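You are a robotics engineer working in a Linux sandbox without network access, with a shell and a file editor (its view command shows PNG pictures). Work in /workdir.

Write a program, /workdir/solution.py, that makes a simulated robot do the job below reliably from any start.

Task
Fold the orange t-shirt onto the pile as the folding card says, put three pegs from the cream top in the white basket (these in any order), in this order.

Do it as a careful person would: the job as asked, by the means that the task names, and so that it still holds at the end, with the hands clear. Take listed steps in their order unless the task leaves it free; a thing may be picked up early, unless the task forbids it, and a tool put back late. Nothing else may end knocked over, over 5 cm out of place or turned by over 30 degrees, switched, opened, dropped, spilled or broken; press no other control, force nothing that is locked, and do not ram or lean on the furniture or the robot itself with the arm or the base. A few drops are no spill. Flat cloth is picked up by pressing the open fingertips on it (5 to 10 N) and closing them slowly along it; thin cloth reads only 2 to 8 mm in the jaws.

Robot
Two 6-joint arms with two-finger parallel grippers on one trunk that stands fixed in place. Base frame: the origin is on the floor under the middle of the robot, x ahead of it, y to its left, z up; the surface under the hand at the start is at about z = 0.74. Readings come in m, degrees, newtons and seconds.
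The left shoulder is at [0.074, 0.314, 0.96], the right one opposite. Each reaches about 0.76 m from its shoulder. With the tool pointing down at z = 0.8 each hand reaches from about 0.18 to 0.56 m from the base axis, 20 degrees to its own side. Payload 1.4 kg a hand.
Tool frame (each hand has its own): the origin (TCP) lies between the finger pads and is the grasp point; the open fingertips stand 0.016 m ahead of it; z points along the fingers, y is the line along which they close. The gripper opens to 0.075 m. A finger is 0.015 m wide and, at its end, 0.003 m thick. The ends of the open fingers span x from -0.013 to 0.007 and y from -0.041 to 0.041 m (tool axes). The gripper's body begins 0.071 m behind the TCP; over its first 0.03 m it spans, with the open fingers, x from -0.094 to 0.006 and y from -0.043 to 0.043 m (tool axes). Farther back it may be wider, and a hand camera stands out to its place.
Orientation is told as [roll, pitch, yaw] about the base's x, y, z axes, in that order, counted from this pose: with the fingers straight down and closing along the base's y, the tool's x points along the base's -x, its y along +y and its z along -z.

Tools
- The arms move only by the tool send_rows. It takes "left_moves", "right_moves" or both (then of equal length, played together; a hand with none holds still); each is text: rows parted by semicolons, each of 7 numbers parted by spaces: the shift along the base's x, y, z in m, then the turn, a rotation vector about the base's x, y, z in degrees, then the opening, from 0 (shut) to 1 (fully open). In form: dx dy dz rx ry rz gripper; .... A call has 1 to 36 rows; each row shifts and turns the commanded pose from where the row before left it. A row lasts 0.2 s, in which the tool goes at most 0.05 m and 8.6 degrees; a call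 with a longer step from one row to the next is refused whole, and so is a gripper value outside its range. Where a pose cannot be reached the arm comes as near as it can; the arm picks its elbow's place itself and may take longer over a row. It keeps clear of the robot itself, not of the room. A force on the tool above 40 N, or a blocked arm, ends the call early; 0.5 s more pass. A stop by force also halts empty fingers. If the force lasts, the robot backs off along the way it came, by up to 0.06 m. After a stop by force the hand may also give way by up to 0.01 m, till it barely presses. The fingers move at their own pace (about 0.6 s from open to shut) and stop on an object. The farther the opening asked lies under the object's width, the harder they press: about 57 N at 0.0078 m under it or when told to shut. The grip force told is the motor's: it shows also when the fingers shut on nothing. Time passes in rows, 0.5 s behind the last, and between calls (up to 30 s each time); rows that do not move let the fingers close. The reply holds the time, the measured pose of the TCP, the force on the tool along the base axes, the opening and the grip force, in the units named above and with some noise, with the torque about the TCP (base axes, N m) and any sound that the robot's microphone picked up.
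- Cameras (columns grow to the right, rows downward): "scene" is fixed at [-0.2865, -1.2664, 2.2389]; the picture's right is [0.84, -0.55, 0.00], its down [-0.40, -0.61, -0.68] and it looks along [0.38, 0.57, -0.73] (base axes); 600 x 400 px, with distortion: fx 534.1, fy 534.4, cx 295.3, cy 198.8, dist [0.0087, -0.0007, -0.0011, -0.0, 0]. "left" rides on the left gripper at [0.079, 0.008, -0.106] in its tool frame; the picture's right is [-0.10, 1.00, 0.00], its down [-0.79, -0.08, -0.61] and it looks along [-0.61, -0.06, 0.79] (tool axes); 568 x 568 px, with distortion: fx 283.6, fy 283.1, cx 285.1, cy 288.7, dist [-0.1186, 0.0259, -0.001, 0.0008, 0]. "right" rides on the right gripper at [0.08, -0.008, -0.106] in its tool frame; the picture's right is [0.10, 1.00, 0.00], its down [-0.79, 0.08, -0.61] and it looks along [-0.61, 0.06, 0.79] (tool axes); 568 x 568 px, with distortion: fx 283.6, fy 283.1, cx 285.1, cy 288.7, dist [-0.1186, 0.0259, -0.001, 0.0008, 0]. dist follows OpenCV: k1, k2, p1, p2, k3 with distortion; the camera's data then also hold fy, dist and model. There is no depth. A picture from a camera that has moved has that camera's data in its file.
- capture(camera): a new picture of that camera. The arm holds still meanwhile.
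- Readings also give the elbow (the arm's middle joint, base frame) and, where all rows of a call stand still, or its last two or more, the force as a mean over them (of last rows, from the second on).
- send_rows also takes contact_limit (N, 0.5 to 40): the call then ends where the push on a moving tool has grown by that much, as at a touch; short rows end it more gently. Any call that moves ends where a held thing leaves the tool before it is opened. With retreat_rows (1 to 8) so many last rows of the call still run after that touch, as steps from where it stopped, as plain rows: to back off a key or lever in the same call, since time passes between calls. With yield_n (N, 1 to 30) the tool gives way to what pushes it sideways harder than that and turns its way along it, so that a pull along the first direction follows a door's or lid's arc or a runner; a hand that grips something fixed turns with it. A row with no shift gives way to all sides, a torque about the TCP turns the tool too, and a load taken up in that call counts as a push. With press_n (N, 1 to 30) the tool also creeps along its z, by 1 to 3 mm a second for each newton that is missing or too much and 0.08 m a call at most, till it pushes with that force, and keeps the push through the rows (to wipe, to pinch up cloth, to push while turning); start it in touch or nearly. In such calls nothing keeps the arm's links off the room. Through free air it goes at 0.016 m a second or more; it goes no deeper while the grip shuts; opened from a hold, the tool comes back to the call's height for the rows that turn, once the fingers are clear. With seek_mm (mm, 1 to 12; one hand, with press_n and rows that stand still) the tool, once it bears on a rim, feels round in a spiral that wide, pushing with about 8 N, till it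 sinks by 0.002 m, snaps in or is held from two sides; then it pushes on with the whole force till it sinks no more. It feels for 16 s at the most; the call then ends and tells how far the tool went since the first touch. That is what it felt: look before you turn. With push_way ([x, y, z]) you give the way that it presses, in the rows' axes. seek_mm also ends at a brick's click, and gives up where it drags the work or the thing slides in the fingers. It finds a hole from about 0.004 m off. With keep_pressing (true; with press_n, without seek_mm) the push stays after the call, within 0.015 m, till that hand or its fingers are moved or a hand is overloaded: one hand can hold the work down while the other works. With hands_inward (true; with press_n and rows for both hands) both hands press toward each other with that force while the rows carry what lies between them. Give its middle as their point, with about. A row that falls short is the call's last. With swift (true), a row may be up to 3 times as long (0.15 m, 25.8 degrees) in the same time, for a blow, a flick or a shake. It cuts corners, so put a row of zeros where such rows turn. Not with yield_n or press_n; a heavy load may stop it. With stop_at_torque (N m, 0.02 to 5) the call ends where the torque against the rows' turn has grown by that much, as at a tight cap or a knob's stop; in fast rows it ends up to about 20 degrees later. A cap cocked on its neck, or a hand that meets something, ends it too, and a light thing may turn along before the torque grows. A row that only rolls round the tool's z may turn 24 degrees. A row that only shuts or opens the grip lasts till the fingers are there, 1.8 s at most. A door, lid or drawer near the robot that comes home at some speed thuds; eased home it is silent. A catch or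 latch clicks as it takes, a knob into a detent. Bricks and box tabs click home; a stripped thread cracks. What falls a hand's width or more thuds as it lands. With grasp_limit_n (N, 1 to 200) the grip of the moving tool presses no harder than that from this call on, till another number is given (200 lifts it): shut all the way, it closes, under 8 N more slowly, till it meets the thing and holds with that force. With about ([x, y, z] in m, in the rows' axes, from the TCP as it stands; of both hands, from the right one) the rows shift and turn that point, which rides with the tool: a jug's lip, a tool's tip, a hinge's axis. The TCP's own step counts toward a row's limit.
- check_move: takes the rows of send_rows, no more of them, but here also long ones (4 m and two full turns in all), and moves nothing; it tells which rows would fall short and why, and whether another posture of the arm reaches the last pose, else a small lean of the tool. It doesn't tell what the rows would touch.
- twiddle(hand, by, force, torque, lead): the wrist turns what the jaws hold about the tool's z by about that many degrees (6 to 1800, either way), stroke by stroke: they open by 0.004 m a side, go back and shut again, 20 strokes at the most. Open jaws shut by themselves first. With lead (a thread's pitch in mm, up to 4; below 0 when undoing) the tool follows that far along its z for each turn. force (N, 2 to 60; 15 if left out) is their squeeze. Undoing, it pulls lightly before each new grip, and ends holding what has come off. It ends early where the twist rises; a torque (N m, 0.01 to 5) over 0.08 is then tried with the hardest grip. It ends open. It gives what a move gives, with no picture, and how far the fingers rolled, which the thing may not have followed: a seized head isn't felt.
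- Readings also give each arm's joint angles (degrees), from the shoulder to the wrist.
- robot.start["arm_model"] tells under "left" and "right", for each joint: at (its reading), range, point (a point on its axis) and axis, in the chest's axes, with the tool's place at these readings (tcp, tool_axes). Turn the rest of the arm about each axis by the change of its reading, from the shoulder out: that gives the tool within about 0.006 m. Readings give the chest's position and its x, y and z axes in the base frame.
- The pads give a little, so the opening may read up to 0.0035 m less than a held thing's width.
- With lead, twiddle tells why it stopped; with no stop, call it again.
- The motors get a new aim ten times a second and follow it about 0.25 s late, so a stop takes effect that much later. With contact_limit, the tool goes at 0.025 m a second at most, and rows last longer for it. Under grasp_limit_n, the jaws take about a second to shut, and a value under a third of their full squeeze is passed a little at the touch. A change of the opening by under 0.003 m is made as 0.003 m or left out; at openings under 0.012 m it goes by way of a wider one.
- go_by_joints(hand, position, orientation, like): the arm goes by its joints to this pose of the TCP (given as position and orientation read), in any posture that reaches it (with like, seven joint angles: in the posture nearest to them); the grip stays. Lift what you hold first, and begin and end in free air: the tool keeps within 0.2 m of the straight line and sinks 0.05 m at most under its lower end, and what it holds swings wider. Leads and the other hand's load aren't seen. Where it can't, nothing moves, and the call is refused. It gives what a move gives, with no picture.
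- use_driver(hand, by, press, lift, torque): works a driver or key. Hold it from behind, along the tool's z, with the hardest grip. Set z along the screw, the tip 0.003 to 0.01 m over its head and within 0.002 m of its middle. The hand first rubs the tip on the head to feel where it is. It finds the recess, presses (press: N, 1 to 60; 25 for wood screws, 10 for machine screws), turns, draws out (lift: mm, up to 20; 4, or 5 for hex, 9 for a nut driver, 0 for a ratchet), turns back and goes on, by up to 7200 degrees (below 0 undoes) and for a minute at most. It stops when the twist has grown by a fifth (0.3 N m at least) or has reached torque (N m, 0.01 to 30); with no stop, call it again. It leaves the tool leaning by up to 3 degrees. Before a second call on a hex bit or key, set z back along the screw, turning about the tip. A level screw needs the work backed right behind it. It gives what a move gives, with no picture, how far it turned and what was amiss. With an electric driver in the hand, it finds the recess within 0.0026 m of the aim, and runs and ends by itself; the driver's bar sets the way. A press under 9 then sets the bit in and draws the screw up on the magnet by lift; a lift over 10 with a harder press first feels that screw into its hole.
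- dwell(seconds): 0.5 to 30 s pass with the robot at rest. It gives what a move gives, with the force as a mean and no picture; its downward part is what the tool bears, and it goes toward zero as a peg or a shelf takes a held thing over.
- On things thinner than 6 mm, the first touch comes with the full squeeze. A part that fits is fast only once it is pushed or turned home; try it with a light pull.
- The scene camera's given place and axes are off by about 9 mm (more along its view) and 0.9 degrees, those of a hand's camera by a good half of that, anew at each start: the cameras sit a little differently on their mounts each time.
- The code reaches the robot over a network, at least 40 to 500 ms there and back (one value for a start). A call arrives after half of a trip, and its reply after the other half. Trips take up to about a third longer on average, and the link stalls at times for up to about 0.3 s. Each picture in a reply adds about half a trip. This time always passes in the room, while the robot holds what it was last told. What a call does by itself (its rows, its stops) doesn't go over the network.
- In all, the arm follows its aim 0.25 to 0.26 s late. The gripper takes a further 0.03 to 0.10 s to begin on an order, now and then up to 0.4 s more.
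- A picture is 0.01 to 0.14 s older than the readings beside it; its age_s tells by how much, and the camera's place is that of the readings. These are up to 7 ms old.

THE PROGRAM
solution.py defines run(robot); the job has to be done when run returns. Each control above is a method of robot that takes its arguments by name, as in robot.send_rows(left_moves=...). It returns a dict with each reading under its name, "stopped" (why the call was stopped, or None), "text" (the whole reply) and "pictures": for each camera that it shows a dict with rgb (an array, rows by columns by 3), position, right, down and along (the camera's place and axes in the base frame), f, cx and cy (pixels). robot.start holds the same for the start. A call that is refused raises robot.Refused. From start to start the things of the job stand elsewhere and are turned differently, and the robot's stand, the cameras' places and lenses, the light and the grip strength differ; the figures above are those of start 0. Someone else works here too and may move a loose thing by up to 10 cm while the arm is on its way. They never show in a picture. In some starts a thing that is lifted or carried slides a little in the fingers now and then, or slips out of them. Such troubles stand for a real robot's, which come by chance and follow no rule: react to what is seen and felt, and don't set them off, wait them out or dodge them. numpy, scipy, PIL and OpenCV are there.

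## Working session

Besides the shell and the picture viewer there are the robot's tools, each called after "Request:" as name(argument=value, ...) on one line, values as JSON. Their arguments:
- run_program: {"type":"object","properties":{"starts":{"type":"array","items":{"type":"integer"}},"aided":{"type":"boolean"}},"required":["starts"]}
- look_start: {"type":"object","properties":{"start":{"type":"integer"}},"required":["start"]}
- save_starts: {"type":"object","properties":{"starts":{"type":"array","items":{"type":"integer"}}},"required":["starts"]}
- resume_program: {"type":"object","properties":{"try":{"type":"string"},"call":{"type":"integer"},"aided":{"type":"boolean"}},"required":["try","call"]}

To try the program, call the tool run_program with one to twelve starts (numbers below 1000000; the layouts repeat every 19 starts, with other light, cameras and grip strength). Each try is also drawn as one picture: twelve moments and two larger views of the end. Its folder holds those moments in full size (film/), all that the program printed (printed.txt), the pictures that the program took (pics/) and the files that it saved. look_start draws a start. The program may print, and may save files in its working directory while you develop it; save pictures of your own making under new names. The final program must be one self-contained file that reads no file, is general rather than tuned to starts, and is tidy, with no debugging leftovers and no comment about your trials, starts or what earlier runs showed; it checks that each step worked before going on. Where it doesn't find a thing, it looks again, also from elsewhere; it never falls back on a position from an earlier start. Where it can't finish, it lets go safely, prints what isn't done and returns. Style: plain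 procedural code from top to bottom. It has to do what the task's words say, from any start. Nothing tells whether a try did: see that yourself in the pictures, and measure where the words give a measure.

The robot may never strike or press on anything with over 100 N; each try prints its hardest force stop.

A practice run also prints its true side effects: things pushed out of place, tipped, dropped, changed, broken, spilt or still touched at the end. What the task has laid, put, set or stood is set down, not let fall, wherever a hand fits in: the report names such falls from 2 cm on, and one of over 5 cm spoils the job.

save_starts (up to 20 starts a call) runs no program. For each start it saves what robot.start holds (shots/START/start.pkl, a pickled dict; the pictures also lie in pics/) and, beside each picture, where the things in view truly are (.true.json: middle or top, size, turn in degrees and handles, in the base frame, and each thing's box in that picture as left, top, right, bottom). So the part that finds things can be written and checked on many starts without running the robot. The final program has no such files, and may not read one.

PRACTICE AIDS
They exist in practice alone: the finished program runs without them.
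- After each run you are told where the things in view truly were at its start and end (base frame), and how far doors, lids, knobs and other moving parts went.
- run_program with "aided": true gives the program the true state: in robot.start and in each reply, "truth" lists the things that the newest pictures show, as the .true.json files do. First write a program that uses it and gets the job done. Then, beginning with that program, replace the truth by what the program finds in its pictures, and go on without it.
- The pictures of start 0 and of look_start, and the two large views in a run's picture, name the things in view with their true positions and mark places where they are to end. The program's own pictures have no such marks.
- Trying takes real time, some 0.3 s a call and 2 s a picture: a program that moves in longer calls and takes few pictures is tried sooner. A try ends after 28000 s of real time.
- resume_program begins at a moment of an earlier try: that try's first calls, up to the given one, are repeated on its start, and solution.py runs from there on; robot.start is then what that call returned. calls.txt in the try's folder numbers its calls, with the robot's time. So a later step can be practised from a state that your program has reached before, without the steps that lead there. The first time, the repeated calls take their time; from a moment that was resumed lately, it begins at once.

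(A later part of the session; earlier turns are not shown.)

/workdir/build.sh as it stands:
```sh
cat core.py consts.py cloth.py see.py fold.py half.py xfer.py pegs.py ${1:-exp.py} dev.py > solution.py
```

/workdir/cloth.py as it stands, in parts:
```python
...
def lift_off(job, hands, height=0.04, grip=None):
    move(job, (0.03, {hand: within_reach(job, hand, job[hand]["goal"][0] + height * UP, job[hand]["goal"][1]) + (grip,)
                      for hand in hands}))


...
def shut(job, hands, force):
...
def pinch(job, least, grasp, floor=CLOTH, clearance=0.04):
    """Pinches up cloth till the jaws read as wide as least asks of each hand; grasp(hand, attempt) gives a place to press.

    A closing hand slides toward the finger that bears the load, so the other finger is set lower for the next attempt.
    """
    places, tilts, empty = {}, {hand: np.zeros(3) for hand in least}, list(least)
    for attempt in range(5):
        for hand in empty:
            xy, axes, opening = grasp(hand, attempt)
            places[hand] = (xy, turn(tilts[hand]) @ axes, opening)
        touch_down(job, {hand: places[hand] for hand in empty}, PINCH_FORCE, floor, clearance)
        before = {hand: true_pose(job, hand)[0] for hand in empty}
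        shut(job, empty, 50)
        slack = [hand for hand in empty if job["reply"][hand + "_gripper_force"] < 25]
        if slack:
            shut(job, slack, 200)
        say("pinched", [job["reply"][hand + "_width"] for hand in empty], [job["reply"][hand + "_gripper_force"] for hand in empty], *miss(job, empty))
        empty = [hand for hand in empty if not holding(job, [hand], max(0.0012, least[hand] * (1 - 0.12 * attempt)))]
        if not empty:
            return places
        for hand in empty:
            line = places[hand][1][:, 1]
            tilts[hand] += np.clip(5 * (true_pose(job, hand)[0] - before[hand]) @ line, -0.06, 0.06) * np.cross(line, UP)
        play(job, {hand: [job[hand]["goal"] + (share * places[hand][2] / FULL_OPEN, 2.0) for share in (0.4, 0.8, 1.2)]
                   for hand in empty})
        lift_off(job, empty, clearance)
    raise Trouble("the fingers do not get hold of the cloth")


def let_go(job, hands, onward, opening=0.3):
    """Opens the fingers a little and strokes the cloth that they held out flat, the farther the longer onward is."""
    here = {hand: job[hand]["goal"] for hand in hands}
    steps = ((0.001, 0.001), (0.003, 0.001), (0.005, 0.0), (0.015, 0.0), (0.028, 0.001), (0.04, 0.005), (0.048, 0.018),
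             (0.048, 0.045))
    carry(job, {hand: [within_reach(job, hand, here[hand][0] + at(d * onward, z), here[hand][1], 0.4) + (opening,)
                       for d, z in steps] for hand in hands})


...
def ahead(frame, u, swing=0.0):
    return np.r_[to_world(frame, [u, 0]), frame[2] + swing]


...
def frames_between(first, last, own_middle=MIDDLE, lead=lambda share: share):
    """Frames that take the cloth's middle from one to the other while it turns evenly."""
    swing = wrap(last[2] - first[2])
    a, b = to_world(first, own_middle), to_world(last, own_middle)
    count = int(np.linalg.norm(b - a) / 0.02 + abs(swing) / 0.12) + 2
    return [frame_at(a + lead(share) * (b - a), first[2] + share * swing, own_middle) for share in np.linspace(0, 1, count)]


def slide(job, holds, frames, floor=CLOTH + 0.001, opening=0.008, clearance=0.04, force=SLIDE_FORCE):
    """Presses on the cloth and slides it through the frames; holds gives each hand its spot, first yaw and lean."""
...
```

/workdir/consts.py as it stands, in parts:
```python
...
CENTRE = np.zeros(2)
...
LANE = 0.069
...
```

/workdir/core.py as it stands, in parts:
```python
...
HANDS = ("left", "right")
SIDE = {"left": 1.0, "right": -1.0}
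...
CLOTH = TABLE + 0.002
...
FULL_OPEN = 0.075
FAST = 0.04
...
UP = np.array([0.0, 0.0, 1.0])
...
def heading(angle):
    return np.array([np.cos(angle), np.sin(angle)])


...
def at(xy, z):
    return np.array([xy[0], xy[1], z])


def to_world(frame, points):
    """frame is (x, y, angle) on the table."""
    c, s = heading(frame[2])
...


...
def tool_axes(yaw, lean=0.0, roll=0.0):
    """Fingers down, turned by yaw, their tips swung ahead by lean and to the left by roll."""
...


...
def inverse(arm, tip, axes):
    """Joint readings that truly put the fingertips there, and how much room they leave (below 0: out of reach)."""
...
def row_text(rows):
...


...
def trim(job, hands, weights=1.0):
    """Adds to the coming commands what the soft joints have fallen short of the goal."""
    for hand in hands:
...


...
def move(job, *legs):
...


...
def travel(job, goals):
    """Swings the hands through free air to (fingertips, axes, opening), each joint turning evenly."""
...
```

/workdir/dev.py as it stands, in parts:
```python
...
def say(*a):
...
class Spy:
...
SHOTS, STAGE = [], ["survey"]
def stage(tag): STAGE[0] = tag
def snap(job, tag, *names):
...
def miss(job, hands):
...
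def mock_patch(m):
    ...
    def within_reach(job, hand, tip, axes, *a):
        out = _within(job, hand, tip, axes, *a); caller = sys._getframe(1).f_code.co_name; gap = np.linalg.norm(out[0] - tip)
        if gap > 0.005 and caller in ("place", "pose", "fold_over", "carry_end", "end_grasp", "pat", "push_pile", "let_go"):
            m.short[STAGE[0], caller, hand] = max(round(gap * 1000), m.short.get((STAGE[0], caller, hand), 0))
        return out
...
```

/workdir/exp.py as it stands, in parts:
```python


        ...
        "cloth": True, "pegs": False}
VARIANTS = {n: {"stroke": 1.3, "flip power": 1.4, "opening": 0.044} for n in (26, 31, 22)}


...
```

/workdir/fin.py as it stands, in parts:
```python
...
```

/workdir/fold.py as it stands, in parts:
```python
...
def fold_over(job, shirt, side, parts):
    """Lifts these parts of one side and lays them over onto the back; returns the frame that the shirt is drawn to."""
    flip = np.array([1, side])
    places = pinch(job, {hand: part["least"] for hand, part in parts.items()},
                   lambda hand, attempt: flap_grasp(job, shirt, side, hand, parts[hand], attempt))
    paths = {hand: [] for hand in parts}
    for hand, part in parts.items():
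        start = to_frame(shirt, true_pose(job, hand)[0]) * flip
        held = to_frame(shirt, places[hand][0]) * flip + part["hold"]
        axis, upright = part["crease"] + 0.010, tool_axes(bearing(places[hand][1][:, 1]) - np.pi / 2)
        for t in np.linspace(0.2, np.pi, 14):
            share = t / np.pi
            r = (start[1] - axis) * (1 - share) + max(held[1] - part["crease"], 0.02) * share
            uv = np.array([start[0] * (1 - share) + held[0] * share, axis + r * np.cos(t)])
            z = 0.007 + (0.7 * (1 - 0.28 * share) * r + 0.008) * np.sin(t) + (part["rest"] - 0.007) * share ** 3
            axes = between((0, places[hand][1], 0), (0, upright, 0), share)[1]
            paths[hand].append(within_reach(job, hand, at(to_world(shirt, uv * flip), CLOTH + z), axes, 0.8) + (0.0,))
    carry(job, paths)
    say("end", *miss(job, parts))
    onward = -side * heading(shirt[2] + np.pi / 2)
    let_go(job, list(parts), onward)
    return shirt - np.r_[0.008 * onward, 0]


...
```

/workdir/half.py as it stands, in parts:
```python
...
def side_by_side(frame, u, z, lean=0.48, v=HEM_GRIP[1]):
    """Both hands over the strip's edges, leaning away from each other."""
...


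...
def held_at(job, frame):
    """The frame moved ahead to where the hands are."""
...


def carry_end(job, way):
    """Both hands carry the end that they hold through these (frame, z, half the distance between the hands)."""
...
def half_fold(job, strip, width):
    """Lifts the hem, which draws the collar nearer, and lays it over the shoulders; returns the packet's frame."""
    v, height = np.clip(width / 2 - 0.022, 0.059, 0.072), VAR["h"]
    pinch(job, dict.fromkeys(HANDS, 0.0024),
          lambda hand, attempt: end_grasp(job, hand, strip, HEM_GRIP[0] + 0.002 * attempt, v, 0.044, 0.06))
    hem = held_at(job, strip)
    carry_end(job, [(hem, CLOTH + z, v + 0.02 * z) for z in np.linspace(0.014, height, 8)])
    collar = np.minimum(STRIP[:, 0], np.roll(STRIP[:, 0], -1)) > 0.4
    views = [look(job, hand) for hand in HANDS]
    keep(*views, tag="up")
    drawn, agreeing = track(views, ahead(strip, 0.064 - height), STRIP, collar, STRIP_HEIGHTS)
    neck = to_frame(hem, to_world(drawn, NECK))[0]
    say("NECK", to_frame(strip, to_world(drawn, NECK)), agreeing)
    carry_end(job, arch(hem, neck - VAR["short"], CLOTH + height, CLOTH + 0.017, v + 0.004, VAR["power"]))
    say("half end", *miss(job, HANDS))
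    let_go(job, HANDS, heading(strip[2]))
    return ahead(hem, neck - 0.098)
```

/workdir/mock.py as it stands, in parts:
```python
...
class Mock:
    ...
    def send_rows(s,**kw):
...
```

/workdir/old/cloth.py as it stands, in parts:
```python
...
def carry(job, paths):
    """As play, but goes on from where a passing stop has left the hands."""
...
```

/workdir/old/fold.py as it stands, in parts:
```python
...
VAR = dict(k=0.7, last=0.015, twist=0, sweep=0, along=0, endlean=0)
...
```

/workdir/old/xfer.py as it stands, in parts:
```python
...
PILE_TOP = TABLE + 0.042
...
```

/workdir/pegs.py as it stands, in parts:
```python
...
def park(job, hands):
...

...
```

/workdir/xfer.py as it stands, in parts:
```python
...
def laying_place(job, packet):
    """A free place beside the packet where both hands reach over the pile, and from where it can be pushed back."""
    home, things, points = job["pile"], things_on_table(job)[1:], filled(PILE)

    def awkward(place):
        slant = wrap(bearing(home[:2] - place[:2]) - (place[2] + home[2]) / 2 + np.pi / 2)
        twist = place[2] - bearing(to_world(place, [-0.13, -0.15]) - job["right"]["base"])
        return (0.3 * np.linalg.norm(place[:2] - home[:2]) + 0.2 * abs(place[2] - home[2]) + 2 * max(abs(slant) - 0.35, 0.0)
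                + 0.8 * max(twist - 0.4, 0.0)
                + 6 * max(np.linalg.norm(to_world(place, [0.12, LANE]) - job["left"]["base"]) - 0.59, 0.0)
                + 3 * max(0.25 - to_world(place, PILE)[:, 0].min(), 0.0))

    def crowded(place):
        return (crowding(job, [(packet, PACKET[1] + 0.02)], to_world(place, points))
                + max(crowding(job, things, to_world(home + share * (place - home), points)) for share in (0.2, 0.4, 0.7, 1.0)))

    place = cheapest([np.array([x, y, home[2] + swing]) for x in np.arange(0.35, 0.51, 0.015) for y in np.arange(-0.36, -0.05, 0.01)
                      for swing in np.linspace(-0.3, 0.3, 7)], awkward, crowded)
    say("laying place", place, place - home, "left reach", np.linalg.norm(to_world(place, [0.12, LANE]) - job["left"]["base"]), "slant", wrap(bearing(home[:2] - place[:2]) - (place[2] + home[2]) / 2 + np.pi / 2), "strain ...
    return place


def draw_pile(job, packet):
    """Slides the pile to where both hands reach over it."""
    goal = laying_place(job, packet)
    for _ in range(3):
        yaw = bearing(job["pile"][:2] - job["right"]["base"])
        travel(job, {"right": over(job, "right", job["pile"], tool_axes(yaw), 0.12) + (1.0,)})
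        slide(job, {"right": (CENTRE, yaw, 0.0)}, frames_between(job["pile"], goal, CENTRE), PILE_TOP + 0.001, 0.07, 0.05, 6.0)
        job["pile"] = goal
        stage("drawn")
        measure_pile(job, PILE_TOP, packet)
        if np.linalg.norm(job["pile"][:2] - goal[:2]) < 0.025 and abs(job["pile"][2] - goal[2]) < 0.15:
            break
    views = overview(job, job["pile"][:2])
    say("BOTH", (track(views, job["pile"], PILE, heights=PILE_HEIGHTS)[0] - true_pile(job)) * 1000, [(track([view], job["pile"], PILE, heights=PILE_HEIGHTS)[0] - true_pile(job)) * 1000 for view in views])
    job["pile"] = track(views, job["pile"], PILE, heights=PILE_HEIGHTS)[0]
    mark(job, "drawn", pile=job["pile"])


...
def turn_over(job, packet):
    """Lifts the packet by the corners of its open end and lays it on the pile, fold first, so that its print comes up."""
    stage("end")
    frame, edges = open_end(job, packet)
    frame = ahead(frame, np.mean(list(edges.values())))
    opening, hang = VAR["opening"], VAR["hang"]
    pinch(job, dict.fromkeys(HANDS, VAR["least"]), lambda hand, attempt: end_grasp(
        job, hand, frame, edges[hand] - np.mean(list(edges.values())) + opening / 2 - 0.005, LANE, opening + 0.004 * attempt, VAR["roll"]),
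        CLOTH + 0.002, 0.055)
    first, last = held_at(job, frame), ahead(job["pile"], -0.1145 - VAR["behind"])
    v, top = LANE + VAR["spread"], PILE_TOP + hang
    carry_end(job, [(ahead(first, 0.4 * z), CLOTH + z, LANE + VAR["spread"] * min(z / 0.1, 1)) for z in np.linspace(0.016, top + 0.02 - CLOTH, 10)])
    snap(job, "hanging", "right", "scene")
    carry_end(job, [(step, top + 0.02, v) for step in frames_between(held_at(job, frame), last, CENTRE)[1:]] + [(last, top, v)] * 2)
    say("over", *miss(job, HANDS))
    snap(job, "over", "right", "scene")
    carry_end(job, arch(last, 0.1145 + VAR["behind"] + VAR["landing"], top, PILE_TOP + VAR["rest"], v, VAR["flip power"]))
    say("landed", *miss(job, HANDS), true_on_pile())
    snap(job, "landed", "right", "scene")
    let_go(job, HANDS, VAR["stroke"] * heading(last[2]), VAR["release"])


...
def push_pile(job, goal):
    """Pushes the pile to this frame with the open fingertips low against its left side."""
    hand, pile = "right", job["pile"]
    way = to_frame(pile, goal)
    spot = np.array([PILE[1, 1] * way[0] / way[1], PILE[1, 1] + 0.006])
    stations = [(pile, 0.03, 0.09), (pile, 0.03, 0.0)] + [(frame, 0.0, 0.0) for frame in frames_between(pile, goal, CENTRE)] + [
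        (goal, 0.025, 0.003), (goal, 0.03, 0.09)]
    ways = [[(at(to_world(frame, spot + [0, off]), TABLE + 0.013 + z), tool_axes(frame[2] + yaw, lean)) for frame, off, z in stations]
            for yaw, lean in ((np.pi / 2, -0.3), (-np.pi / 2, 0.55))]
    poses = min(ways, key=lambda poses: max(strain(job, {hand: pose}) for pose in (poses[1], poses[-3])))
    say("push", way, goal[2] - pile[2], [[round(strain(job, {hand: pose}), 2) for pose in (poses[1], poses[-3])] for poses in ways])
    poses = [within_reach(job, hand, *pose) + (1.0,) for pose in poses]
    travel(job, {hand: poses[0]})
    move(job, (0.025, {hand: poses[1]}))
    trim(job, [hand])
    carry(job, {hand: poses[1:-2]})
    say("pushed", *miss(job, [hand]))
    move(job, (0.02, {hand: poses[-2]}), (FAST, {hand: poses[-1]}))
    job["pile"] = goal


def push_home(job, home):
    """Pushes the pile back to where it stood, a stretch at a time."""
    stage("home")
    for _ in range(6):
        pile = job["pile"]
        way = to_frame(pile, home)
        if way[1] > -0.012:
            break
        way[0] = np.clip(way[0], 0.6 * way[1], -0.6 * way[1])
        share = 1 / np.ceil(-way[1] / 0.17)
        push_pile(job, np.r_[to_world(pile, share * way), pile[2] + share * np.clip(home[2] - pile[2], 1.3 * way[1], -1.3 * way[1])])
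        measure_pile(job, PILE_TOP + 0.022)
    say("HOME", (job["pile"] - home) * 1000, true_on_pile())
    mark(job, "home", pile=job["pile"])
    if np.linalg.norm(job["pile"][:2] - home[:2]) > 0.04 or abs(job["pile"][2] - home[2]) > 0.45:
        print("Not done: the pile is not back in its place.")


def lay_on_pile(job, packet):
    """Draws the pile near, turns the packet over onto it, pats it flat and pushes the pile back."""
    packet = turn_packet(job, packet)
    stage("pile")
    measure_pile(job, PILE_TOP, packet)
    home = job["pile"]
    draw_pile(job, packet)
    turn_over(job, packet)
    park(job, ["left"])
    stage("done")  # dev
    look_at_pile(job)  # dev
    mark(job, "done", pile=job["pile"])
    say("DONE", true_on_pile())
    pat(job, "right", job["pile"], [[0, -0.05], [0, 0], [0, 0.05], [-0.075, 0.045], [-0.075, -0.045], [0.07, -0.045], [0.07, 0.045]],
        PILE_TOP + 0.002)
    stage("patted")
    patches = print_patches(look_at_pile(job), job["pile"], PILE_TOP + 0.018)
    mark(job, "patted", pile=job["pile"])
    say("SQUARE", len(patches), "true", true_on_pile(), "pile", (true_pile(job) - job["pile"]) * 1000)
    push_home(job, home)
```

```bash
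cd /workdir; python3 - <<'E'
import re
def sub(f,a,b):
    s=open(f).read(); assert s.count(a)==1,(f,a,s.count(a)); open(f,'w').write(s.replace(a,b))
# regrip instead of the useless re-shut
sub('cloth.py','''        slack = [hand for hand in empty if job["reply"][hand + "_gripper_force"] < 25]
        if slack:
            shut(job, slack, 200)
''','''        slack = [hand for hand in empty if job["reply"][hand + "_gripper_force"] < 25]
        if slack:
            say("slack", [(job["reply"][hand + "_width"], job["reply"][hand + "_gripper_force"]) for hand in slack])
            job["robot"].send_rows(**{hand + "_moves": row_text([[0] * 6 + [(job["reply"][hand + "_width"] + 0.004) / FULL_OPEN]])
                                      for hand in slack})
            shut(job, slack, 200)
''')
sub('cloth.py','''def let_go(job, hands, onward, opening=0.3):
    """Opens the fingers a little and strokes the cloth that they held out flat, the farther the longer onward is."""
    here = {hand: job[hand]["goal"] for hand in hands}
''','''def let_go(job, onward, opening=0.3):
    """Opens the fingers a little and strokes the cloth that they held out flat, each hand along its way in onward."""
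    here = {hand: job[hand]["goal"] for hand in onward}
''')
sub('cloth.py','''at(d * onward, z), here[hand][1], 0.4) + (opening,)
                       for d, z in steps] for hand in hands})''','''at(d * onward[hand], z), here[hand][1], 0.4) + (opening,)
                       for d, z in steps] for hand in onward})''')
sub('fold.py','let_go(job, list(parts), onward)','let_go(job, dict.fromkeys(parts, onward))')
sub('half.py','''    let_go(job, HANDS, heading(strip[2]))
    return ahead(hem, neck - 0.098)''','''    let_go(job, {hand: heading(strip[2] + SIDE[hand] * VAR["fan"]) for hand in HANDS})
    if VAR["brush"]:
        tip, axes = side_by_side(hem, neck - VAR["short"] - 0.012, CLOTH + 0.015, 0.46, 0.0)["right"]
        aside = within_reach(job, "left", job["left"]["goal"][0] + [-0.08, 0.1, 0.1], job["left"]["goal"][1])
        move(job, (FAST, {"left": aside + (None,), "right": within_reach(job, "right", tip + 0.045 * UP, axes) + (None,)}),
             (0.015, {"right": within_reach(job, "right", tip, axes) + (None,)}))
        say("brush", *miss(job, ["right"]))
        let_go(job, {"right": 1.2 * heading(strip[2])})
    return ahead(hem, neck - 0.09)''')
sub('xfer.py','''    v, top = LANE + VAR["spread"], PILE_TOP + hang
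    carry_end(job, [(ahead(first, 0.4 * z), CLOTH + z, LANE + VAR["spread"] * min(z / 0.1, 1)) for z in np.linspace(0.016, top + 0.02 - CLOTH, 10)])
    snap(job, "hanging", "right", "scene")
    carry_end(job, [(step, top + 0.02, v) for step in frames_between(held_at(job, frame), last, CENTRE)[1:]] + [(last, top, v)] * 2)
''','''    v, top, high = LANE + VAR["spread"], PILE_TOP + hang, PILE_TOP + 0.215
    carry_end(job, [(ahead(first, 0.3 * z), CLOTH + z, LANE + VAR["spread"] * min(z / 0.1, 1)) for z in np.linspace(0.016, high - CLOTH, 11)])
    say("hanging", [job["reply"][hand + "_width"] for hand in HANDS], [job["reply"][hand + "_gripper_force"] for hand in HANDS])
    snap(job, "hanging", "right", "left")
    carry_end(job, [(step, high, v) for step in frames_between(held_at(job, frame), last, CENTRE)[1:]]
              + [(last, z, v) for z in np.linspace(high, top, 4)])
''')
sub('xfer.py','let_go(job, HANDS, VAR["stroke"] * heading(last[2]), VAR["release"])','let_go(job, {hand: VAR["stroke"] * heading(last[2] + SIDE[hand] * VAR["flip fan"]) for hand in HANDS}, VAR["release"])')
sub('xfer.py','snap(job, "over", "right", "scene")','snap(job, "over", "right")')
sub('xfer.py','snap(job, "landed", "right", "scene")','snap(job, "landed", "right")')
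sub('xfer.py','for swing in np.linspace(-0.3, 0.3, 7)]','for swing in np.arange(0.0, 0.31, 0.075)]')
sub('xfer.py','''        slide(job, {"right": (CENTRE, yaw, 0.0)}, frames_between(job["pile"], goal, CENTRE), PILE_TOP + 0.001, 0.07, 0.05, 6.0)
''','''        swing = (goal[2] - job["pile"][2] - 0.4 * (goal[1] - job["pile"][1])) / 0.6
        slide(job, {"right": (CENTRE, yaw, 0.0)}, frames_between(job["pile"], np.r_[goal[:2], job["pile"][2] + swing], CENTRE),
              PILE_TOP + 0.001, 0.07, 0.05, 8.0)
''')
sub('xfer.py',' < 0.025 and abs(job["pile"][2] - goal[2]) < 0.15:',' < 0.03:')
sub('xfer.py','TABLE + 0.013 + z','TABLE + 0.015 + z')
sub('xfer.py','(-np.pi / 2, 0.55))','(-np.pi / 2, 0.66))')
sub('xfer.py','''    trim(job, [hand])
    carry(job, {hand: poses[1:-2]})
    say("pushed", *miss(job, [hand]))
''','''    trim(job, [hand])
    for part in np.array_split(np.arange(1, len(poses) - 2), 2):
        carry(job, {hand: [poses[i] for i in part]})
        say("pushed", *miss(job, [hand]))
        trim(job, [hand], 0.7 * UP)
''')
sub('xfer.py','''        way[0] = np.clip(way[0], 0.6 * way[1], -0.6 * way[1])
''','''        way[0] = np.clip(1.4 * way[0], 0.6 * way[1], -0.6 * way[1])
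''')
sub('xfer.py','''    park(job, ["left"])
    stage("done")  # dev
''','''    profile(job, "before")  # dev
    park(job, ["left"])
    stage("done")  # dev
''')
sub('xfer.py','''    push_home(job, home)''','''    park(job, ["right"])  # dev
    profile(job, "after")  # dev
    park(job, ["left"])  # dev
    push_home(job, home)''')
open('dev.py','a').write('''def profile(job, tag):
    P = job["pile"]; axes = tool_axes(P[2] - np.pi / 2, 0.62)
    travel(job, {"left": within_reach(job, "left", at(to_world(P, [0, 0.2]), 0.9), axes) + (1.0,)})
    travel(job, {"left": within_reach(job, "left", at(to_world(P, [0, 0.2]), 0.805), axes) + (1.0,)})
    snap(job, tag, "left"); lift_off(job, ["left"], 0.1)
''')
open('exp.py','w').write('''

BASE = {"h": 0.18, "short": 0.03, "power": 2.5, "fan": 0.25, "brush": False, "turn lean": 0.32, "opening": 0.05, "least": 0.005,
        "roll": 0.13, "hang": 0.16, "behind": 0.028, "spread": 0.003, "landing": 0.066, "rest": 0.016, "flip power": 1.8, "stroke": 1.1,
        "flip fan": 0.1, "release": 0.33, "cloth": True, "pegs": False}
VARIANTS = {19: {"brush": True}, 22: {"brush": True, "roll": 0.09}, 26: {"brush": True, "opening": 0.058}, 31: {"roll": 0.17},
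            35: {"opening": 0.058}}
'''+open('old/exp_024.py').read().split('31, 22)}\n')[1])
E
grep -n "def park" -A12 pegs.py; sh build.sh; (G='laying|push ' python3 mock.py 0 3 7 10 > /tmp/m1 2>&1 &  G='laying|push ' python3 mock.py 16 12 1 17 > /tmp/m2 2>&1; wait); cat /tmp/m1 /tmp/m2 | cut -c1-260
```

```text
186:def park(job, hands):
187-    y = to_world(job["first"], MIDDLE)[1]
188-    travel(job, {hand: within_reach(job, hand, np.array([0.28, y / 2 + SIDE[hand] * 0.32, 0.98]), tool_axes(0.0)) + (1.0,) for hand in hands})
189-
190-
191-def hand_over(job, outline):
192-    """Lays the peg that the right hand holds on a free place that the left hand reaches."""
193-    things = things_on_table(job)
194-    spots = [np.array([x, y]) for x in np.arange(max(job["edge"] + 0.09, 0.3), 0.48, 0.03) for y in np.arange(-0.12, 0.13, 0.03)]
195-    spots.sort(key=lambda spot: max(np.linalg.norm(spot - job[hand]["base"]) for hand in HANDS)
196-               + 5 * max(0.0, 0.11 - clearance(things, spot[None])))
197-    pose = resting_pose(job, "right", outline, spots[:6], TABLE)
198-    if pose is None:
laying place [ 0.38   -0.18    0.1151] [-0.017  0.323  0.15 ] left reach 0.5865812401960249 slant 0.012489646650828412 strain 0.07999999999999997
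push [-0.0141 -0.1614] -0.075 [[0.0, 0.0], [inf, inf]]
push [ 0.0085 -0.1614] -0.07500000000000001 [[0.0, 0.0], [inf, 0.0]]
laying place [ 0.395  -0.18    0.1745] [0.019 0.208 0.   ] left reach 0.5895936061094419 slant -0.2656262757453751 strain 0.1
push [-0.0384 -0.1008] 0.0 [[0.0, 0.0], [inf, inf]]
push [-0.023  -0.1008] 0.0 [[0.0, 0.0], [inf, 0.0]]
laying place [ 0.425  -0.29    0.1745] [-0.131  0.293  0.   ] left reach 0.6880678712455505 slant 0.24590588984561546 strain 0.4800000000000001
push [ 0.0547 -0.1556] 0.0 [[0.0, 0.0], [inf, 0.0]]
push [ 0.0328 -0.1556] 0.0 [[0.0, 0.0], [0.0, 0.0]]
laying place [ 0.425  -0.2     0.4538] [-0.041  0.411  0.   ] left reach 0.5867961873150027 slant -0.354357858828533 strain 0.13999999999999999
push [-0.0669 -0.1291] 0.0 [[0.0, 0.0], [0.0, 0.0]]
push [-0.0535 -0.1291] 0.0 [[0.0, np.float64(1.4)], [0.0, 0.0]]
push [-0.0321 -0.1291] 0.0 [[0.0, inf], [0.0, 0.0]]
start 0 t 229.8 cpu 9 {'turned.arms': -11, 'end.arms': -10} SHORT {}
start 3 t 227.8 cpu 9 {'turned.arms': -12, 'end.arms': -10} SHORT {('near', 'fold_over', 'right'): 12}
start 7 t 232.2 cpu 14 {'turned.arms': -8, 'round0.white ba': -2, 'end.arms': -10} SHORT {}
start 10 t 245.6 cpu 9 {'turned.arms': -8, 'end.arms': -11} SHORT {('near', 'fold_over', 'left'): 6}
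laying place [ 0.44  -0.16  -0.084] [-0.042  0.346  0.3  ] left reach 0.645228252742938 slant 0.3547687261472974 strain 0.3599999999999998
push [ 0.0331 -0.1138] -0.09999999999999998 [[np.float64(0.14), 0.0], [inf, inf]]
push [ 0.0422 -0.1113] -0.10000000000000003 [[0.0, 0.0], [inf, inf]]
push [ 0.0408 -0.1089] -0.09999999999999998 [[0.0, 0.0], [inf, 0.0]]
laying place [ 0.38   -0.17    0.0401] [-0.115  0.38   0.075] left reach 0.5899328681825851 slant 0.29127592007235403 strain 0.09999999999999998
push [ 0.0465 -0.1281] -0.024999999999999998 [[0.0, 0.0], [inf, inf]]
push [ 0.0417 -0.1274] -0.025 [[0.0, 0.0], [inf, 0.0]]
push [ 0.0295 -0.1269] -0.024999999999999998 [[0.0, 0.0], [0.0, 0.0]]
laying place [ 0.395  -0.16    0.0207] [-0.048  0.433  0.3  ] left reach 0.5973452708231275 slant 0.2396564160738297 strain 0.14000000000000007
push [ 0.0182 -0.1446] -0.09999999999999999 [[0.0, 0.0], [inf, inf]]
push [ 0.0347 -0.1429] -0.10000000000000002 [[0.0, 0.0], [inf, 0.0]]
push [ 0.0407 -0.1407] -0.09999999999999998 [[0.0, 0.0], [0.0, 0.0]]
laying place [ 0.425  -0.21    0.0557] [-0.074  0.317  0.3  ] left reach 0.6480602595988865 slant 0.3236777493376817 strain 0.33999999999999997
push [ 0.0394 -0.1603] -0.15 [[0.0, 0.0], [inf, inf]]
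push [ 0.0569 -0.156 ] -0.15 [[0.0, 0.0], [inf, 0.0]]
start 16 t 245.2 cpu 10 {'turned.arms': -8, 'end.arms': -10} SHORT {}
start 12 t 245.8 cpu 10 {'turned.arms': -8, 'end.arms': -10} SHORT {}
start 1 t 246.9 cpu 9 {'turned.arms': -8, 'end.arms': -10} SHORT {('near', 'fold_over', 'left'): 6}
start 17 t 228.7 cpu 11 {'turned.arms': -10, 'end.arms': -10} SHORT {}
```

```bash
cd /workdir; python3 - <<'E'
s=open('exp.py').read()
s=s.replace('{19: {"brush": True}, 22: {"brush": True, "roll": 0.09}, 26: {"brush": True, "opening": 0.058}, 31: {"roll": 0.17},\n            35: {"opening": 0.058}}','{39: {"brush": True}, 59: {"brush": True, "roll": 0.09}, 81: {"brush": True, "opening": 0.058}, 66: {"roll": 0.17},\n            52: {"opening": 0.058}}')
open('exp.py','w').write(s)
E
sh build.sh; (python3 mock.py 39 59 81 > /tmp/m1 2>&1 & python3 mock.py 66 52 55 > /tmp/m2 2>&1; wait); cat /tmp/m1 /tmp/m2 | cut -c1-260
```

```text
start 39 t 251.7 cpu 12 {'turned.arms': -8, 'end.arms': -10} SHORT {('near', 'fold_over', 'left'): 6}
start 59 t 246.3 cpu 19 {'turned.arms': -29, 'end.arms': -10} SHORT {('near', 'fold_over', 'left'): 6, ('turned', 'carry_end', 'left'): 12, ('end', 'carry_end', 'right'): 26}
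start 81 t 250.9 cpu 26 {'turned.arms': -17, 'end.arms': -10} SHORT {('near', 'fold_over', 'right'): 6, ('turned', 'carry_end', 'left'): 6, ('end', 'carry_end', 'right'): 35}
start 66 t 252.3 cpu 22 {'turned.arms': -53, 'end.arms': -10} SHORT {('turned', 'carry_end', 'left'): 10}
start 52 t 241.7 cpu 22 {'far.white ba': 3, 'turned.arms': -21, 'end.arms': -10} SHORT {}
start 55 t 228.7 cpu 17 {'turned.arms': -10, 'end.arms': -10} SHORT {}
```

```bash
cd /workdir; python3 - <<'E'
s=open('dev.py').read()
s=s.replace('''            m.short[STAGE[0], caller, hand] =''','''            if os.environ.get("V"): print(STAGE[0], caller, hand, tip, out[0] - tip, np.degrees(inverse(job[hand], tip, axes)[0]).round())
            m.short[STAGE[0], caller, hand] =''')
open('dev.py','w').write(s)
E
sh build.sh; V=1 G='laying|PACKET' python3 mock.py 81 2>&1 | cut -c1-200
```

```text
PACKET [ 0.4526 -0.063   0.    ] [0. 0. 0.] 100
PACKET [ 0.4063 -0.0365  1.6708] [0. 0. 0.] 100
PACKET [ 0.36   -0.01    3.3416] [0. 0. 0.] 100
laying place [ 0.395 -0.24   0.225] [-0.055  0.38   0.225] left reach 0.6241619989911047 slant 0.031238673148326068 strain 0.20000000000000007
PACKET [ 0.36   -0.01    3.3416] [0. 0. 0.] 100
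near fold_over right [ 0.2173 -0.3247  0.7679] [0.006 0.    0.   ] [-24.   5. 156.  17.  88.  53.]
turned carry_end left [0.2327 0.0072 0.756 ] [0.006 0.    0.   ] [ 57.  25. 139.  -9.  78. -31.]
end carry_end right [ 0.2843 -0.3051  0.997 ] [ 0.0273 -0.0053 -0.0021] [ -11.   -1.  102.   91.   66. -113.]
end carry_end right [ 0.2782 -0.3236  0.997 ] [ 0.034  -0.0092 -0.0033] [ -15.   -0.  101.   93.   67. -112.]
start 81 t 250.9 cpu 18 {'turned.arms': -17, 'end.arms': -10} SHORT {('near', 'fold_over', 'right'): 6, ('turned', 'carry_end', 'left'): 6, ('end', 'carry_end', 'right'): 35}
```

```bash
cd /workdir; sed -i 's/PILE_TOP + 0.215/PILE_TOP + 0.205/' xfer.py; sh build.sh
```

```text
(no output)
```

Request:
run_program(starts=[39,59,81,66,52,55], aided=true)

```text
start 39: the program ran to its end; ended at 351 s after 177 calls; force stops 0; side effects: shirt pile was pushed out of place; picture: runs/025_start39/film.png
truly, at the start (base frame, m): orange t-shirt middle [0.466, -0.179, 0.742], its own corners (two of the hem, then the upper outer ends) [[0.589, -0.437, 0.742], [0.261, -0.378, 0.742], [0.238, -0.021, 0.743], [0.735, -0.111, 0.743]], the middle of its top edge [0.502, 0.02, 0.742], 100% lying open; peg middle [0.259, -0.539, 0.746], turned -105.0 degrees; white basket top [0.684, 0.414, 0.744], turned 77.0 degrees; peg middle [0.449, 0.437, 0.746], turned 30.0 degrees; peg middle [0.571, 0.237, 0.746], turned 105.0 degrees
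truly, at the end (base frame, m): orange t-shirt middle [0.372, -0.554, 0.793], its own corners (two of the hem, then the upper outer ends) [[0.475, -0.581, 0.792], [0.451, -0.638, 0.79], [0.398, -0.558, 0.795], [0.375, -0.564, 0.79]], the middle of its top edge [0.464, -0.587, 0.798], 27% lying open; peg middle [0.238, -0.635, 0.746], turned -86.0 degrees; white basket top [0.684, 0.414, 0.744], turned 77.0 degrees; peg middle [0.571, 0.237, 0.746], turned 105.0 degrees; folded orange t-shirt middle [0.362, -0.551, 0.771], turned -108.0 degrees; folded orange t-shirt middle [0.36, -0.55, 0.75], turned -110.0 degrees
Not done: the pile is not back in its place.

start 59: the program ran to its end; ended at 354 s after 184 calls; force stops 0; side effects: none; picture: runs/025_start59/film.png
truly, at the start (base frame, m): orange t-shirt middle [0.465, -0.279, 0.742], its own corners (two of the hem, then the upper outer ends) [[0.622, -0.518, 0.742], [0.289, -0.503, 0.742], [0.218, -0.153, 0.743], [0.722, -0.175, 0.743]], the middle of its top edge [0.474, -0.076, 0.742], 100% lying open; peg middle [0.271, -0.639, 0.746], turned -20.0 degrees; white basket top [0.717, 0.04, 0.744], turned -107.0 degrees; peg middle [0.444, 0.275, 0.746], turned 43.0 degrees; peg middle [0.324, 0.097, 0.746], turned -136.0 degrees; folded orange t-shirt middle [0.476, -0.659, 0.771], turned -103.0 degrees; folded orange t-shirt middle [0.474, -0.657, 0.75], turned -106.0 degrees
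truly, at the end (base frame, m): orange t-shirt middle [0.42, -0.65, 0.797], its own corners (two of the hem, then the upper outer ends) [[0.478, -0.606, 0.799], [0.532, -0.681, 0.797], [0.442, -0.66, 0.79], [0.447, -0.596, 0.799]], the middle of its top edge [0.409, -0.727, 0.809], 26% lying open; peg middle [0.27, -0.641, 0.746], turned -25.0 degrees; white basket top [0.722, 0.04, 0.744], turned -106.0 degrees; peg middle [0.444, 0.275, 0.746], turned 43.0 degrees; peg middle [0.323, 0.097, 0.746], turned -137.0 degrees; folded orange t-shirt middle [0.444, -0.632, 0.771], turned -108.0 degrees; folded orange t-shirt middle [0.438, -0.624, 0.75], turned -107.0 degrees
Not done: the pile is not back in its place.

start 81: the program ran to its end; ended at 247 s after 139 calls; force stops 0; side effects: shirt pile was pushed out of place; prize shirt is still touched; picture: runs/025_start81/film.png
truly, at the start (base frame, m): orange t-shirt middle [0.465, -0.242, 0.742], its own corners (two of the hem, then the upper outer ends) [[0.309, -0.002, 0.742], [0.642, -0.018, 0.742], [0.711, -0.368, 0.743], [0.207, -0.344, 0.743]], the middle of its top edge [0.455, -0.444, 0.742], 100% lying open; peg middle [0.44, 0.153, 0.746], turned 57.0 degrees; white basket top [0.76, 0.244, 0.744], turned 2.0 degrees; peg middle [0.249, -0.604, 0.746], turned 11.0 degrees; peg middle [0.431, 0.439, 0.746], turned 162.0 degrees
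truly, at the end (base frame, m): orange t-shirt middle [0.354, -0.022, 0.752], its own corners (two of the hem, then the upper outer ends) [[0.261, -0.055, 0.745], [0.294, -0.075, 0.762], [0.321, 0.011, 0.756], [0.347, -0.049, 0.755]], the middle of its top edge [0.258, -0.049, 0.742], 25% lying open; peg middle [0.44, 0.153, 0.746], turned 57.0 degrees; white basket top [0.76, 0.244, 0.744], turned 2.0 degrees; peg middle [0.249, -0.604, 0.746], turned 11.0 degrees; peg middle [0.431, 0.439, 0.746], turned 162.0 degrees; folded orange t-shirt middle [0.398, -0.281, 0.75], turned -75.0 degrees; folded orange t-shirt middle [0.398, -0.283, 0.771], turned -72.0 degrees
^^^^^^^^^^^^^^^^^^^^^^^^^^^^^^^^^^^^^^^^^^^^^^^^^^^^^^^^^^^^^^^^^^^^^^^^^^^
        CLOTH + 0.002, 0.055)
        ^^^^^^^^^^^^^^^^^^^^^
  File "solution.py", line 668, in pinch
    raise Trouble("the fingers do not get hold of the cloth")
<run_path>.Trouble: the fingers do not get hold of the cloth

start 66: the program ran to its end; ended at 368 s after 182 calls; force stops 1, the hardest at 40 N; side effects: shirt pile was pushed out of place; picture: runs/025_start66/film.png
truly, at the start (base frame, m): orange t-shirt middle [0.464, -0.291, 0.742], its own corners (two of the hem, then the upper outer ends) [[0.332, -0.038, 0.742], [0.662, -0.086, 0.742], [0.697, -0.441, 0.743], [0.198, -0.369, 0.743]], the middle of its top edge [0.435, -0.492, 0.742], 100% lying open; peg middle [0.325, 0.187, 0.746], turned 14.0 degrees; white basket top [0.714, 0.191, 0.744], turned -161.0 degrees; peg middle [0.361, 0.283, 0.746], turned -129.0 degrees; peg middle [0.268, -0.806, 0.746], turned -33.0 degrees; folded orange t-shirt middle [0.431, -0.646, 0.771], turned -95.0 degrees; folded orange t-shirt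 middle [0.429, -0.647, 0.75], turned -98.0 degrees
truly, at the end (base frame, m): orange t-shirt middle [0.338, -0.612, 0.794], its own corners (two of the hem, then the upper outer ends) [[0.442, -0.625, 0.801], [0.408, -0.715, 0.79], [0.355, -0.586, 0.793], [0.33, -0.617, 0.791]], the middle of its top edge [0.427, -0.634, 0.797], 27% lying open; peg middle [0.325, 0.187, 0.746], turned 14.0 degrees; white basket top [0.714, 0.191, 0.744], turned -161.0 degrees; peg middle [0.361, 0.283, 0.746], turned -129.0 degrees; peg middle [0.268, -0.806, 0.746], turned -33.0 degrees; folded orange t-shirt middle [0.343, -0.612, 0.771], turned -103.0 degrees; folded orange t-shirt middle [0.34, -0.613, 0.75], turned -105.0 degrees
Not done: the pile is not back in its place.

start 52: the program ran to its end; ended at 153 s after 95 calls; force stops 0; side effects: prize shirt is still touched; picture: runs/025_start52/film.png
truly, at the start (base frame, m): orange t-shirt middle [0.564, -0.179, 0.742], its own corners (two of the hem, then the upper outer ends) [[0.774, -0.372, 0.742], [0.448, -0.44, 0.742], [0.293, -0.118, 0.743], [0.787, -0.015, 0.743]], the middle of its top edge [0.522, 0.019, 0.742], 100% lying open; peg middle [0.351, -0.554, 0.746], turned 69.0 degrees; peg middle [0.375, 0.275, 0.746], turned -159.0 degrees; peg middle [0.361, 0.157, 0.746], turned -86.0 degrees; folded orange t-shirt middle [0.555, -0.605, 0.771], turned -76.0 degrees; folded orange t-shirt middle [0.554, -0.596, 0.75], turned -79.0 degrees; white basket middle [0.573, 0.258, 0.765], turned -124.0 degrees; blue scrap tray middle [0.38, -0.81, 0.751], turned -90.0 degrees
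truly, at the end (base frame, m): orange t-shirt middle [0.509, -0.099, 0.748], its own corners (two of the hem, then the upper outer ends) [[0.313, -0.22, 0.754], [0.305, -0.111, 0.765], [0.624, -0.1, 0.751], [0.613, -0.085, 0.778]], the middle of its top edge [0.705, -0.063, 0.742], 49% lying open; peg middle [0.351, -0.554, 0.746], turned 69.0 degrees; white basket top [0.568, 0.259, 0.744], turned -127.0 degrees; peg middle [0.375, 0.275, 0.746], turned -159.0 degrees; peg middle [0.361, 0.157, 0.746], turned -86.0 degrees; folded orange t-shirt middle [0.554, -0.596, 0.75], turned -79.0 degrees; folded orange t-shirt middle [0.555, -0.605, 0.771], turned -76.0 degrees; white basket middle [0.568, 0.259, 0.765], turned -127.0 degrees
* attempt, v, 0.044, 0.06))
          ^^^^^^^^^^^^^^^^^^^^^^^^^^^^^^^^^^^^^^^^^^^^^^^^^^^^^^^^^^^^^^^^^^^^^^^^^^^^^^^^^^^^^^^^^^^^^^^^^
  File "solution.py", line 668, in pinch
    raise Trouble("the fingers do not get hold of the cloth")
<run_path>.Trouble: the fingers do not get hold of the cloth

start 55: the program ran to its end; ended at 339 s after 162 calls; force stops 0; side effects: none; picture: runs/025_start55/film.png
truly, at the start (base frame, m): orange t-shirt middle [0.514, -0.129, 0.742], its own corners (two of the hem, then the upper outer ends) [[0.705, -0.342, 0.742], [0.373, -0.377, 0.742], [0.251, -0.042, 0.743], [0.753, 0.012, 0.743]], the middle of its top edge [0.493, 0.072, 0.742], 100% lying open; peg middle [0.29, -0.518, 0.746], turned 142.0 degrees; peg middle [0.315, 0.261, 0.746], turned -73.0 degrees; peg middle [0.469, 0.472, 0.746], turned 2.0 degrees; folded orange t-shirt middle [0.499, -0.527, 0.771], turned -104.0 degrees; white basket middle [0.5, 0.258, 0.765], turned -73.0 degrees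; folded orange t-shirt middle [0.497, -0.525, 0.75], turned -107.0 degrees; blue scrap tray middle [0.33, -0.76, 0.751], turned -90.0 degrees
truly, at the end (base frame, m): orange t-shirt middle [0.474, -0.506, 0.791], its own corners (two of the hem, then the upper outer ends) [[0.596, -0.49, 0.792], [0.575, -0.558, 0.794], [0.484, -0.473, 0.793], [0.486, -0.544, 0.791]], the middle of its top edge [0.564, -0.536, 0.788], 28% lying open; peg middle [0.29, -0.518, 0.746], turned 142.0 degrees; peg middle [0.315, 0.261, 0.746], turned -73.0 degrees; peg middle [0.469, 0.472, 0.746], turned 2.0 degrees; folded orange t-shirt middle [0.478, -0.496, 0.771], turned -105.0 degrees; folded orange t-shirt middle [0.476, -0.495, 0.75], turned -106.0 degrees; white basket middle [0.5, 0.258, 0.765], turned -73.0 degrees; blue scrap tray middle [0.33, -0.76, 0.751], turned -90.0 degrees
```

```bash
cd /workdir; python3 ctop.py v/a.png 6 0.0012 packet:right,round0:right,end:right,end:left,done,patted runs/025_*; python3 fin.py runs/025_*; for s in 39 59 81 66 52 55; do echo "== $s"; sed -n '/^TURNED/,/^DONE/p' runs/025_start$s/say.txt | grep -E '^(TURNED|pinched|slack|OPEN|hanging|landed|DONE|brush)' | sed -E 's/ rot \[[^]]*\]//g' | cut -c1-170; done
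```

```text
5_start39 centre [10, 0] neck [108, -3] corners(nr,fr,fl,nl) [[-98, -77], [106, -99], [112, 92], [-72, 98]] top 30 low 3 pile moved [-81.  42.] -2.0
5_start52 centre [78, 502] neck [277, 490] corners(nr,fr,fl,nl) [[293, 436], [260, 599], [-118, 586], [-142, 432]] top 1 low -40 pile moved [0. 0.] 0.0
5_start55 centre [-1, -11] neck [93, -16] corners(nr,fr,fl,nl) [[-96, -106], [114, -94], [107, 89], [-93, 83]] top 29 low -2 pile moved [-21.  31.] -1.0
5_start59 centre [-17, -25] neck [-4, -101] corners(nr,fr,fl,nl) [[-75, -102], [111, -79], [84, 75], [-102, 56]] top 48 low 8 pile moved [-32.  27.] -5.0
5_start66 centre [-5, -1] neck [87, -3] corners(nr,fr,fl,nl) [[-96, -81], [73, -113], [105, 61], [-82, 94]] top 34 low -4 pile moved [-88.  34.] -8.0
5_start81 centre [39, 262] neck [-61, 266] corners(nr,fr,fl,nl) [[132, 172], [132, 350], [-56, 352], [-37, 175]] top 0 low -37 pile moved [-56. 330.] 5.0
== 39
TURNED [  6.7122 -11.9733  66.0089]
pinched [0.0034, 0.0036] [51.0, 51.2] l [ 3.3  3.1 -0.7] r [1.3 0.7 0.3]
brush r [-1.5  1.3  8.6]
OPEN END [0.1774 0.1887] {'left': array([-6.1913, -1.0366,  2.0617]), 'right': array([-1.4968,  0.7994,  2.2716])}
pinched [0.0031, 0.0064] [50.6, 51.3] l [-1.5  0.3 -1.8] r [4.9 3.4 2.2]
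slack [(0.0036, 19.9)]
pinched [0.0034] [40.4] l [-4.6  2.  -1.6]
pinched [0.0048] [30.9] l [-4.8  2.  -1.5]
hanging [0.0042, 0.0062] [50.5, 50.7]
landed l [ 2.3 -7.3  8.1] r [-4.9  3.7  4. ] ([3.0, 1.0], -85, -140, 'top', 51)
DONE ([11.0, 2.0], -48, -140, 'top', 37)
== 59
TURNED [-0.2586 -8.1532 88.1489]
pinched [0.0037, 0.0046] [51.4, 34.1] l [-5.8  3.4 -2.6] r [ 0.3 -0.8 -1.1]
brush r [-1.1  4.   5.3]
OPEN END [0.1698 0.1795] {'left': array([-2.6793,  3.528 ,  9.0911]), 'right': array([0.0482, 2.1399, 4.7827])}
pinched [0.0032, 0.0064] [42.9, 39.8] l [-6.4  4.5 -4.8] r [ 2.  -3.  -2.1]
pinched [0.003] [51.5] l [-25.6   8.3  -5.9]
pinched [0.003] [50.6] l [-13.2   7.7  -5.7]
slack [(0.0074, 5.2)]
pinched [0.0035] [14.4] l [-3.7  5.9 -5.5]
hanging [0.0037, 0.0062] [14.8, 39.5]
landed l [ 1.3 -1.1  0.4] r [-0.3  4.4  3.6] ([-21.0, -14.0], 53, 45, 'top', 77)
DONE ([-20.0, -12.0], 88, 86, 'top', 71)
== 81
TURNED [  1.2026  13.2229 -76.2569]
pinched [0.0027, 0.0039] [49.7, 50.3] l [ 3.3  4.  -2. ] r [-0.7  1.8  0.4]
brush r [-1.9  1.9  3.4]
OPEN END [0.1837 0.1811] {'left': array([-12.6935,  -6.7926,  -0.1048]), 'right': array([-1.6029,  1.6968,  6.0755])}
pinched [0.002, 0.0078] [49.9, 31.6] l [-10.4   2.9  -4. ] r [3.4 1.  1. ]
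pinched [0.0] [38.9] l [-21.7   5.2  -5.2]
slack [(0.0016, 0.9)]
pinched [0.0008] [50.5] l [-7.4  6.3 -5.3]
pinched [0.0004] [50.1] l [-3.2  5.9 -5.3]
pinched [0.0] [27.1] l [-3.9  5.8 -5.4]
== 66
TURNED [ 15.0495  13.4436 -35.3461]
pinched [0.0025, 0.0039] [59.7, 51.3] l [-2.7  2.9 -0.4] r [-1.2 -0.  -0.4]
OPEN END [0.1868 0.2179] {'left': array([-11.4138,  -6.8895,  -4.25  ]), 'right': array([ 2.2977,  6.7578, 24.1528])}
pinched [0.0034, 0.0028] [60.0, 59.8] l [ 3.8 -1.8  1.8] r [-9.7  0.6 -0.7]
pinched [0.0042, 0.0025] [51.9, 59.7] l [-0.7  1.   0.6] r [-10.2  -2.3  -1.5]
pinched [0.0034, 0.0028] [46.8, 58.1] l [-7.   2.  -0.2] r [-6.6 -0.9 -1.2]
pinched [0.0048, 0.0045] [47.0, 59.5] l [-5.4 -0.7  0.2] r [-1.3 -1.1 -0.8]
hanging [0.0045, 0.0045] [45.2, 58.3]
landed l [ 1.4 -6.2  7.6] r [-1.8  3.9  1.6] ([-5.0, 3.0], -115, -89, 'top', 52)
DONE ([-4.0, 2.0], -178, -83, 'top', 55)
== 52
TURNED [ 10.6324 -22.2777 151.8543]
pinched [0.004, 0.0] [59.9, 36.3] l [ 3.3  3.5 -0.2] r [-14.8  -4.8  -1.7]
pinched [0.0] [33.3] r [-0.6 -2.5 -2. ]
slack [(0.0008, 3.8)]
pinched [0.0] [41.1] r [ 0.5 -0.9 -1.7]
pinched [0.0] [45.6] r [-1.6 -1.7 -1.7]
slack [(0.0, 18.8)]
pinched [0.0] [46.4] r [-0.2 -2.5 -2. ]
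== 55
TURNED [ 1.5722  5.8255 -6.3474]
slack [(0.0066, 14.0), (0.0062, 14.7)]
pinched [0.0062, 0.0048] [24.5, 53.3] l [-3.4 -1.4  0.5] r [-5.6 -0.2  1.6]
OPEN END [0.1816 0.1913] {'left': array([-1.5058,  0.558 ,  2.8286]), 'right': array([-3.8796,  2.6658,  7.6212])}
pinched [0.0042, 0.0068] [53.2, 25.9] l [ 6.  -3.9  1.3] r [0.5 0.3 1.1]
pinched [0.0042] [53.2] l [ 4.7  1.  -0. ]
pinched [0.007] [46.2] l [1.6 0.3 0.3]
hanging [0.0068, 0.0066] [45.7, 24.0]
landed l [-0.5 -6.   2.9] r [-1.3  3.5  6.2] ([-6.0, -9.0], 50, 23, 'top', 50)
DONE ([-1.0, -8.0], 61, 23, 'top', 34)
```

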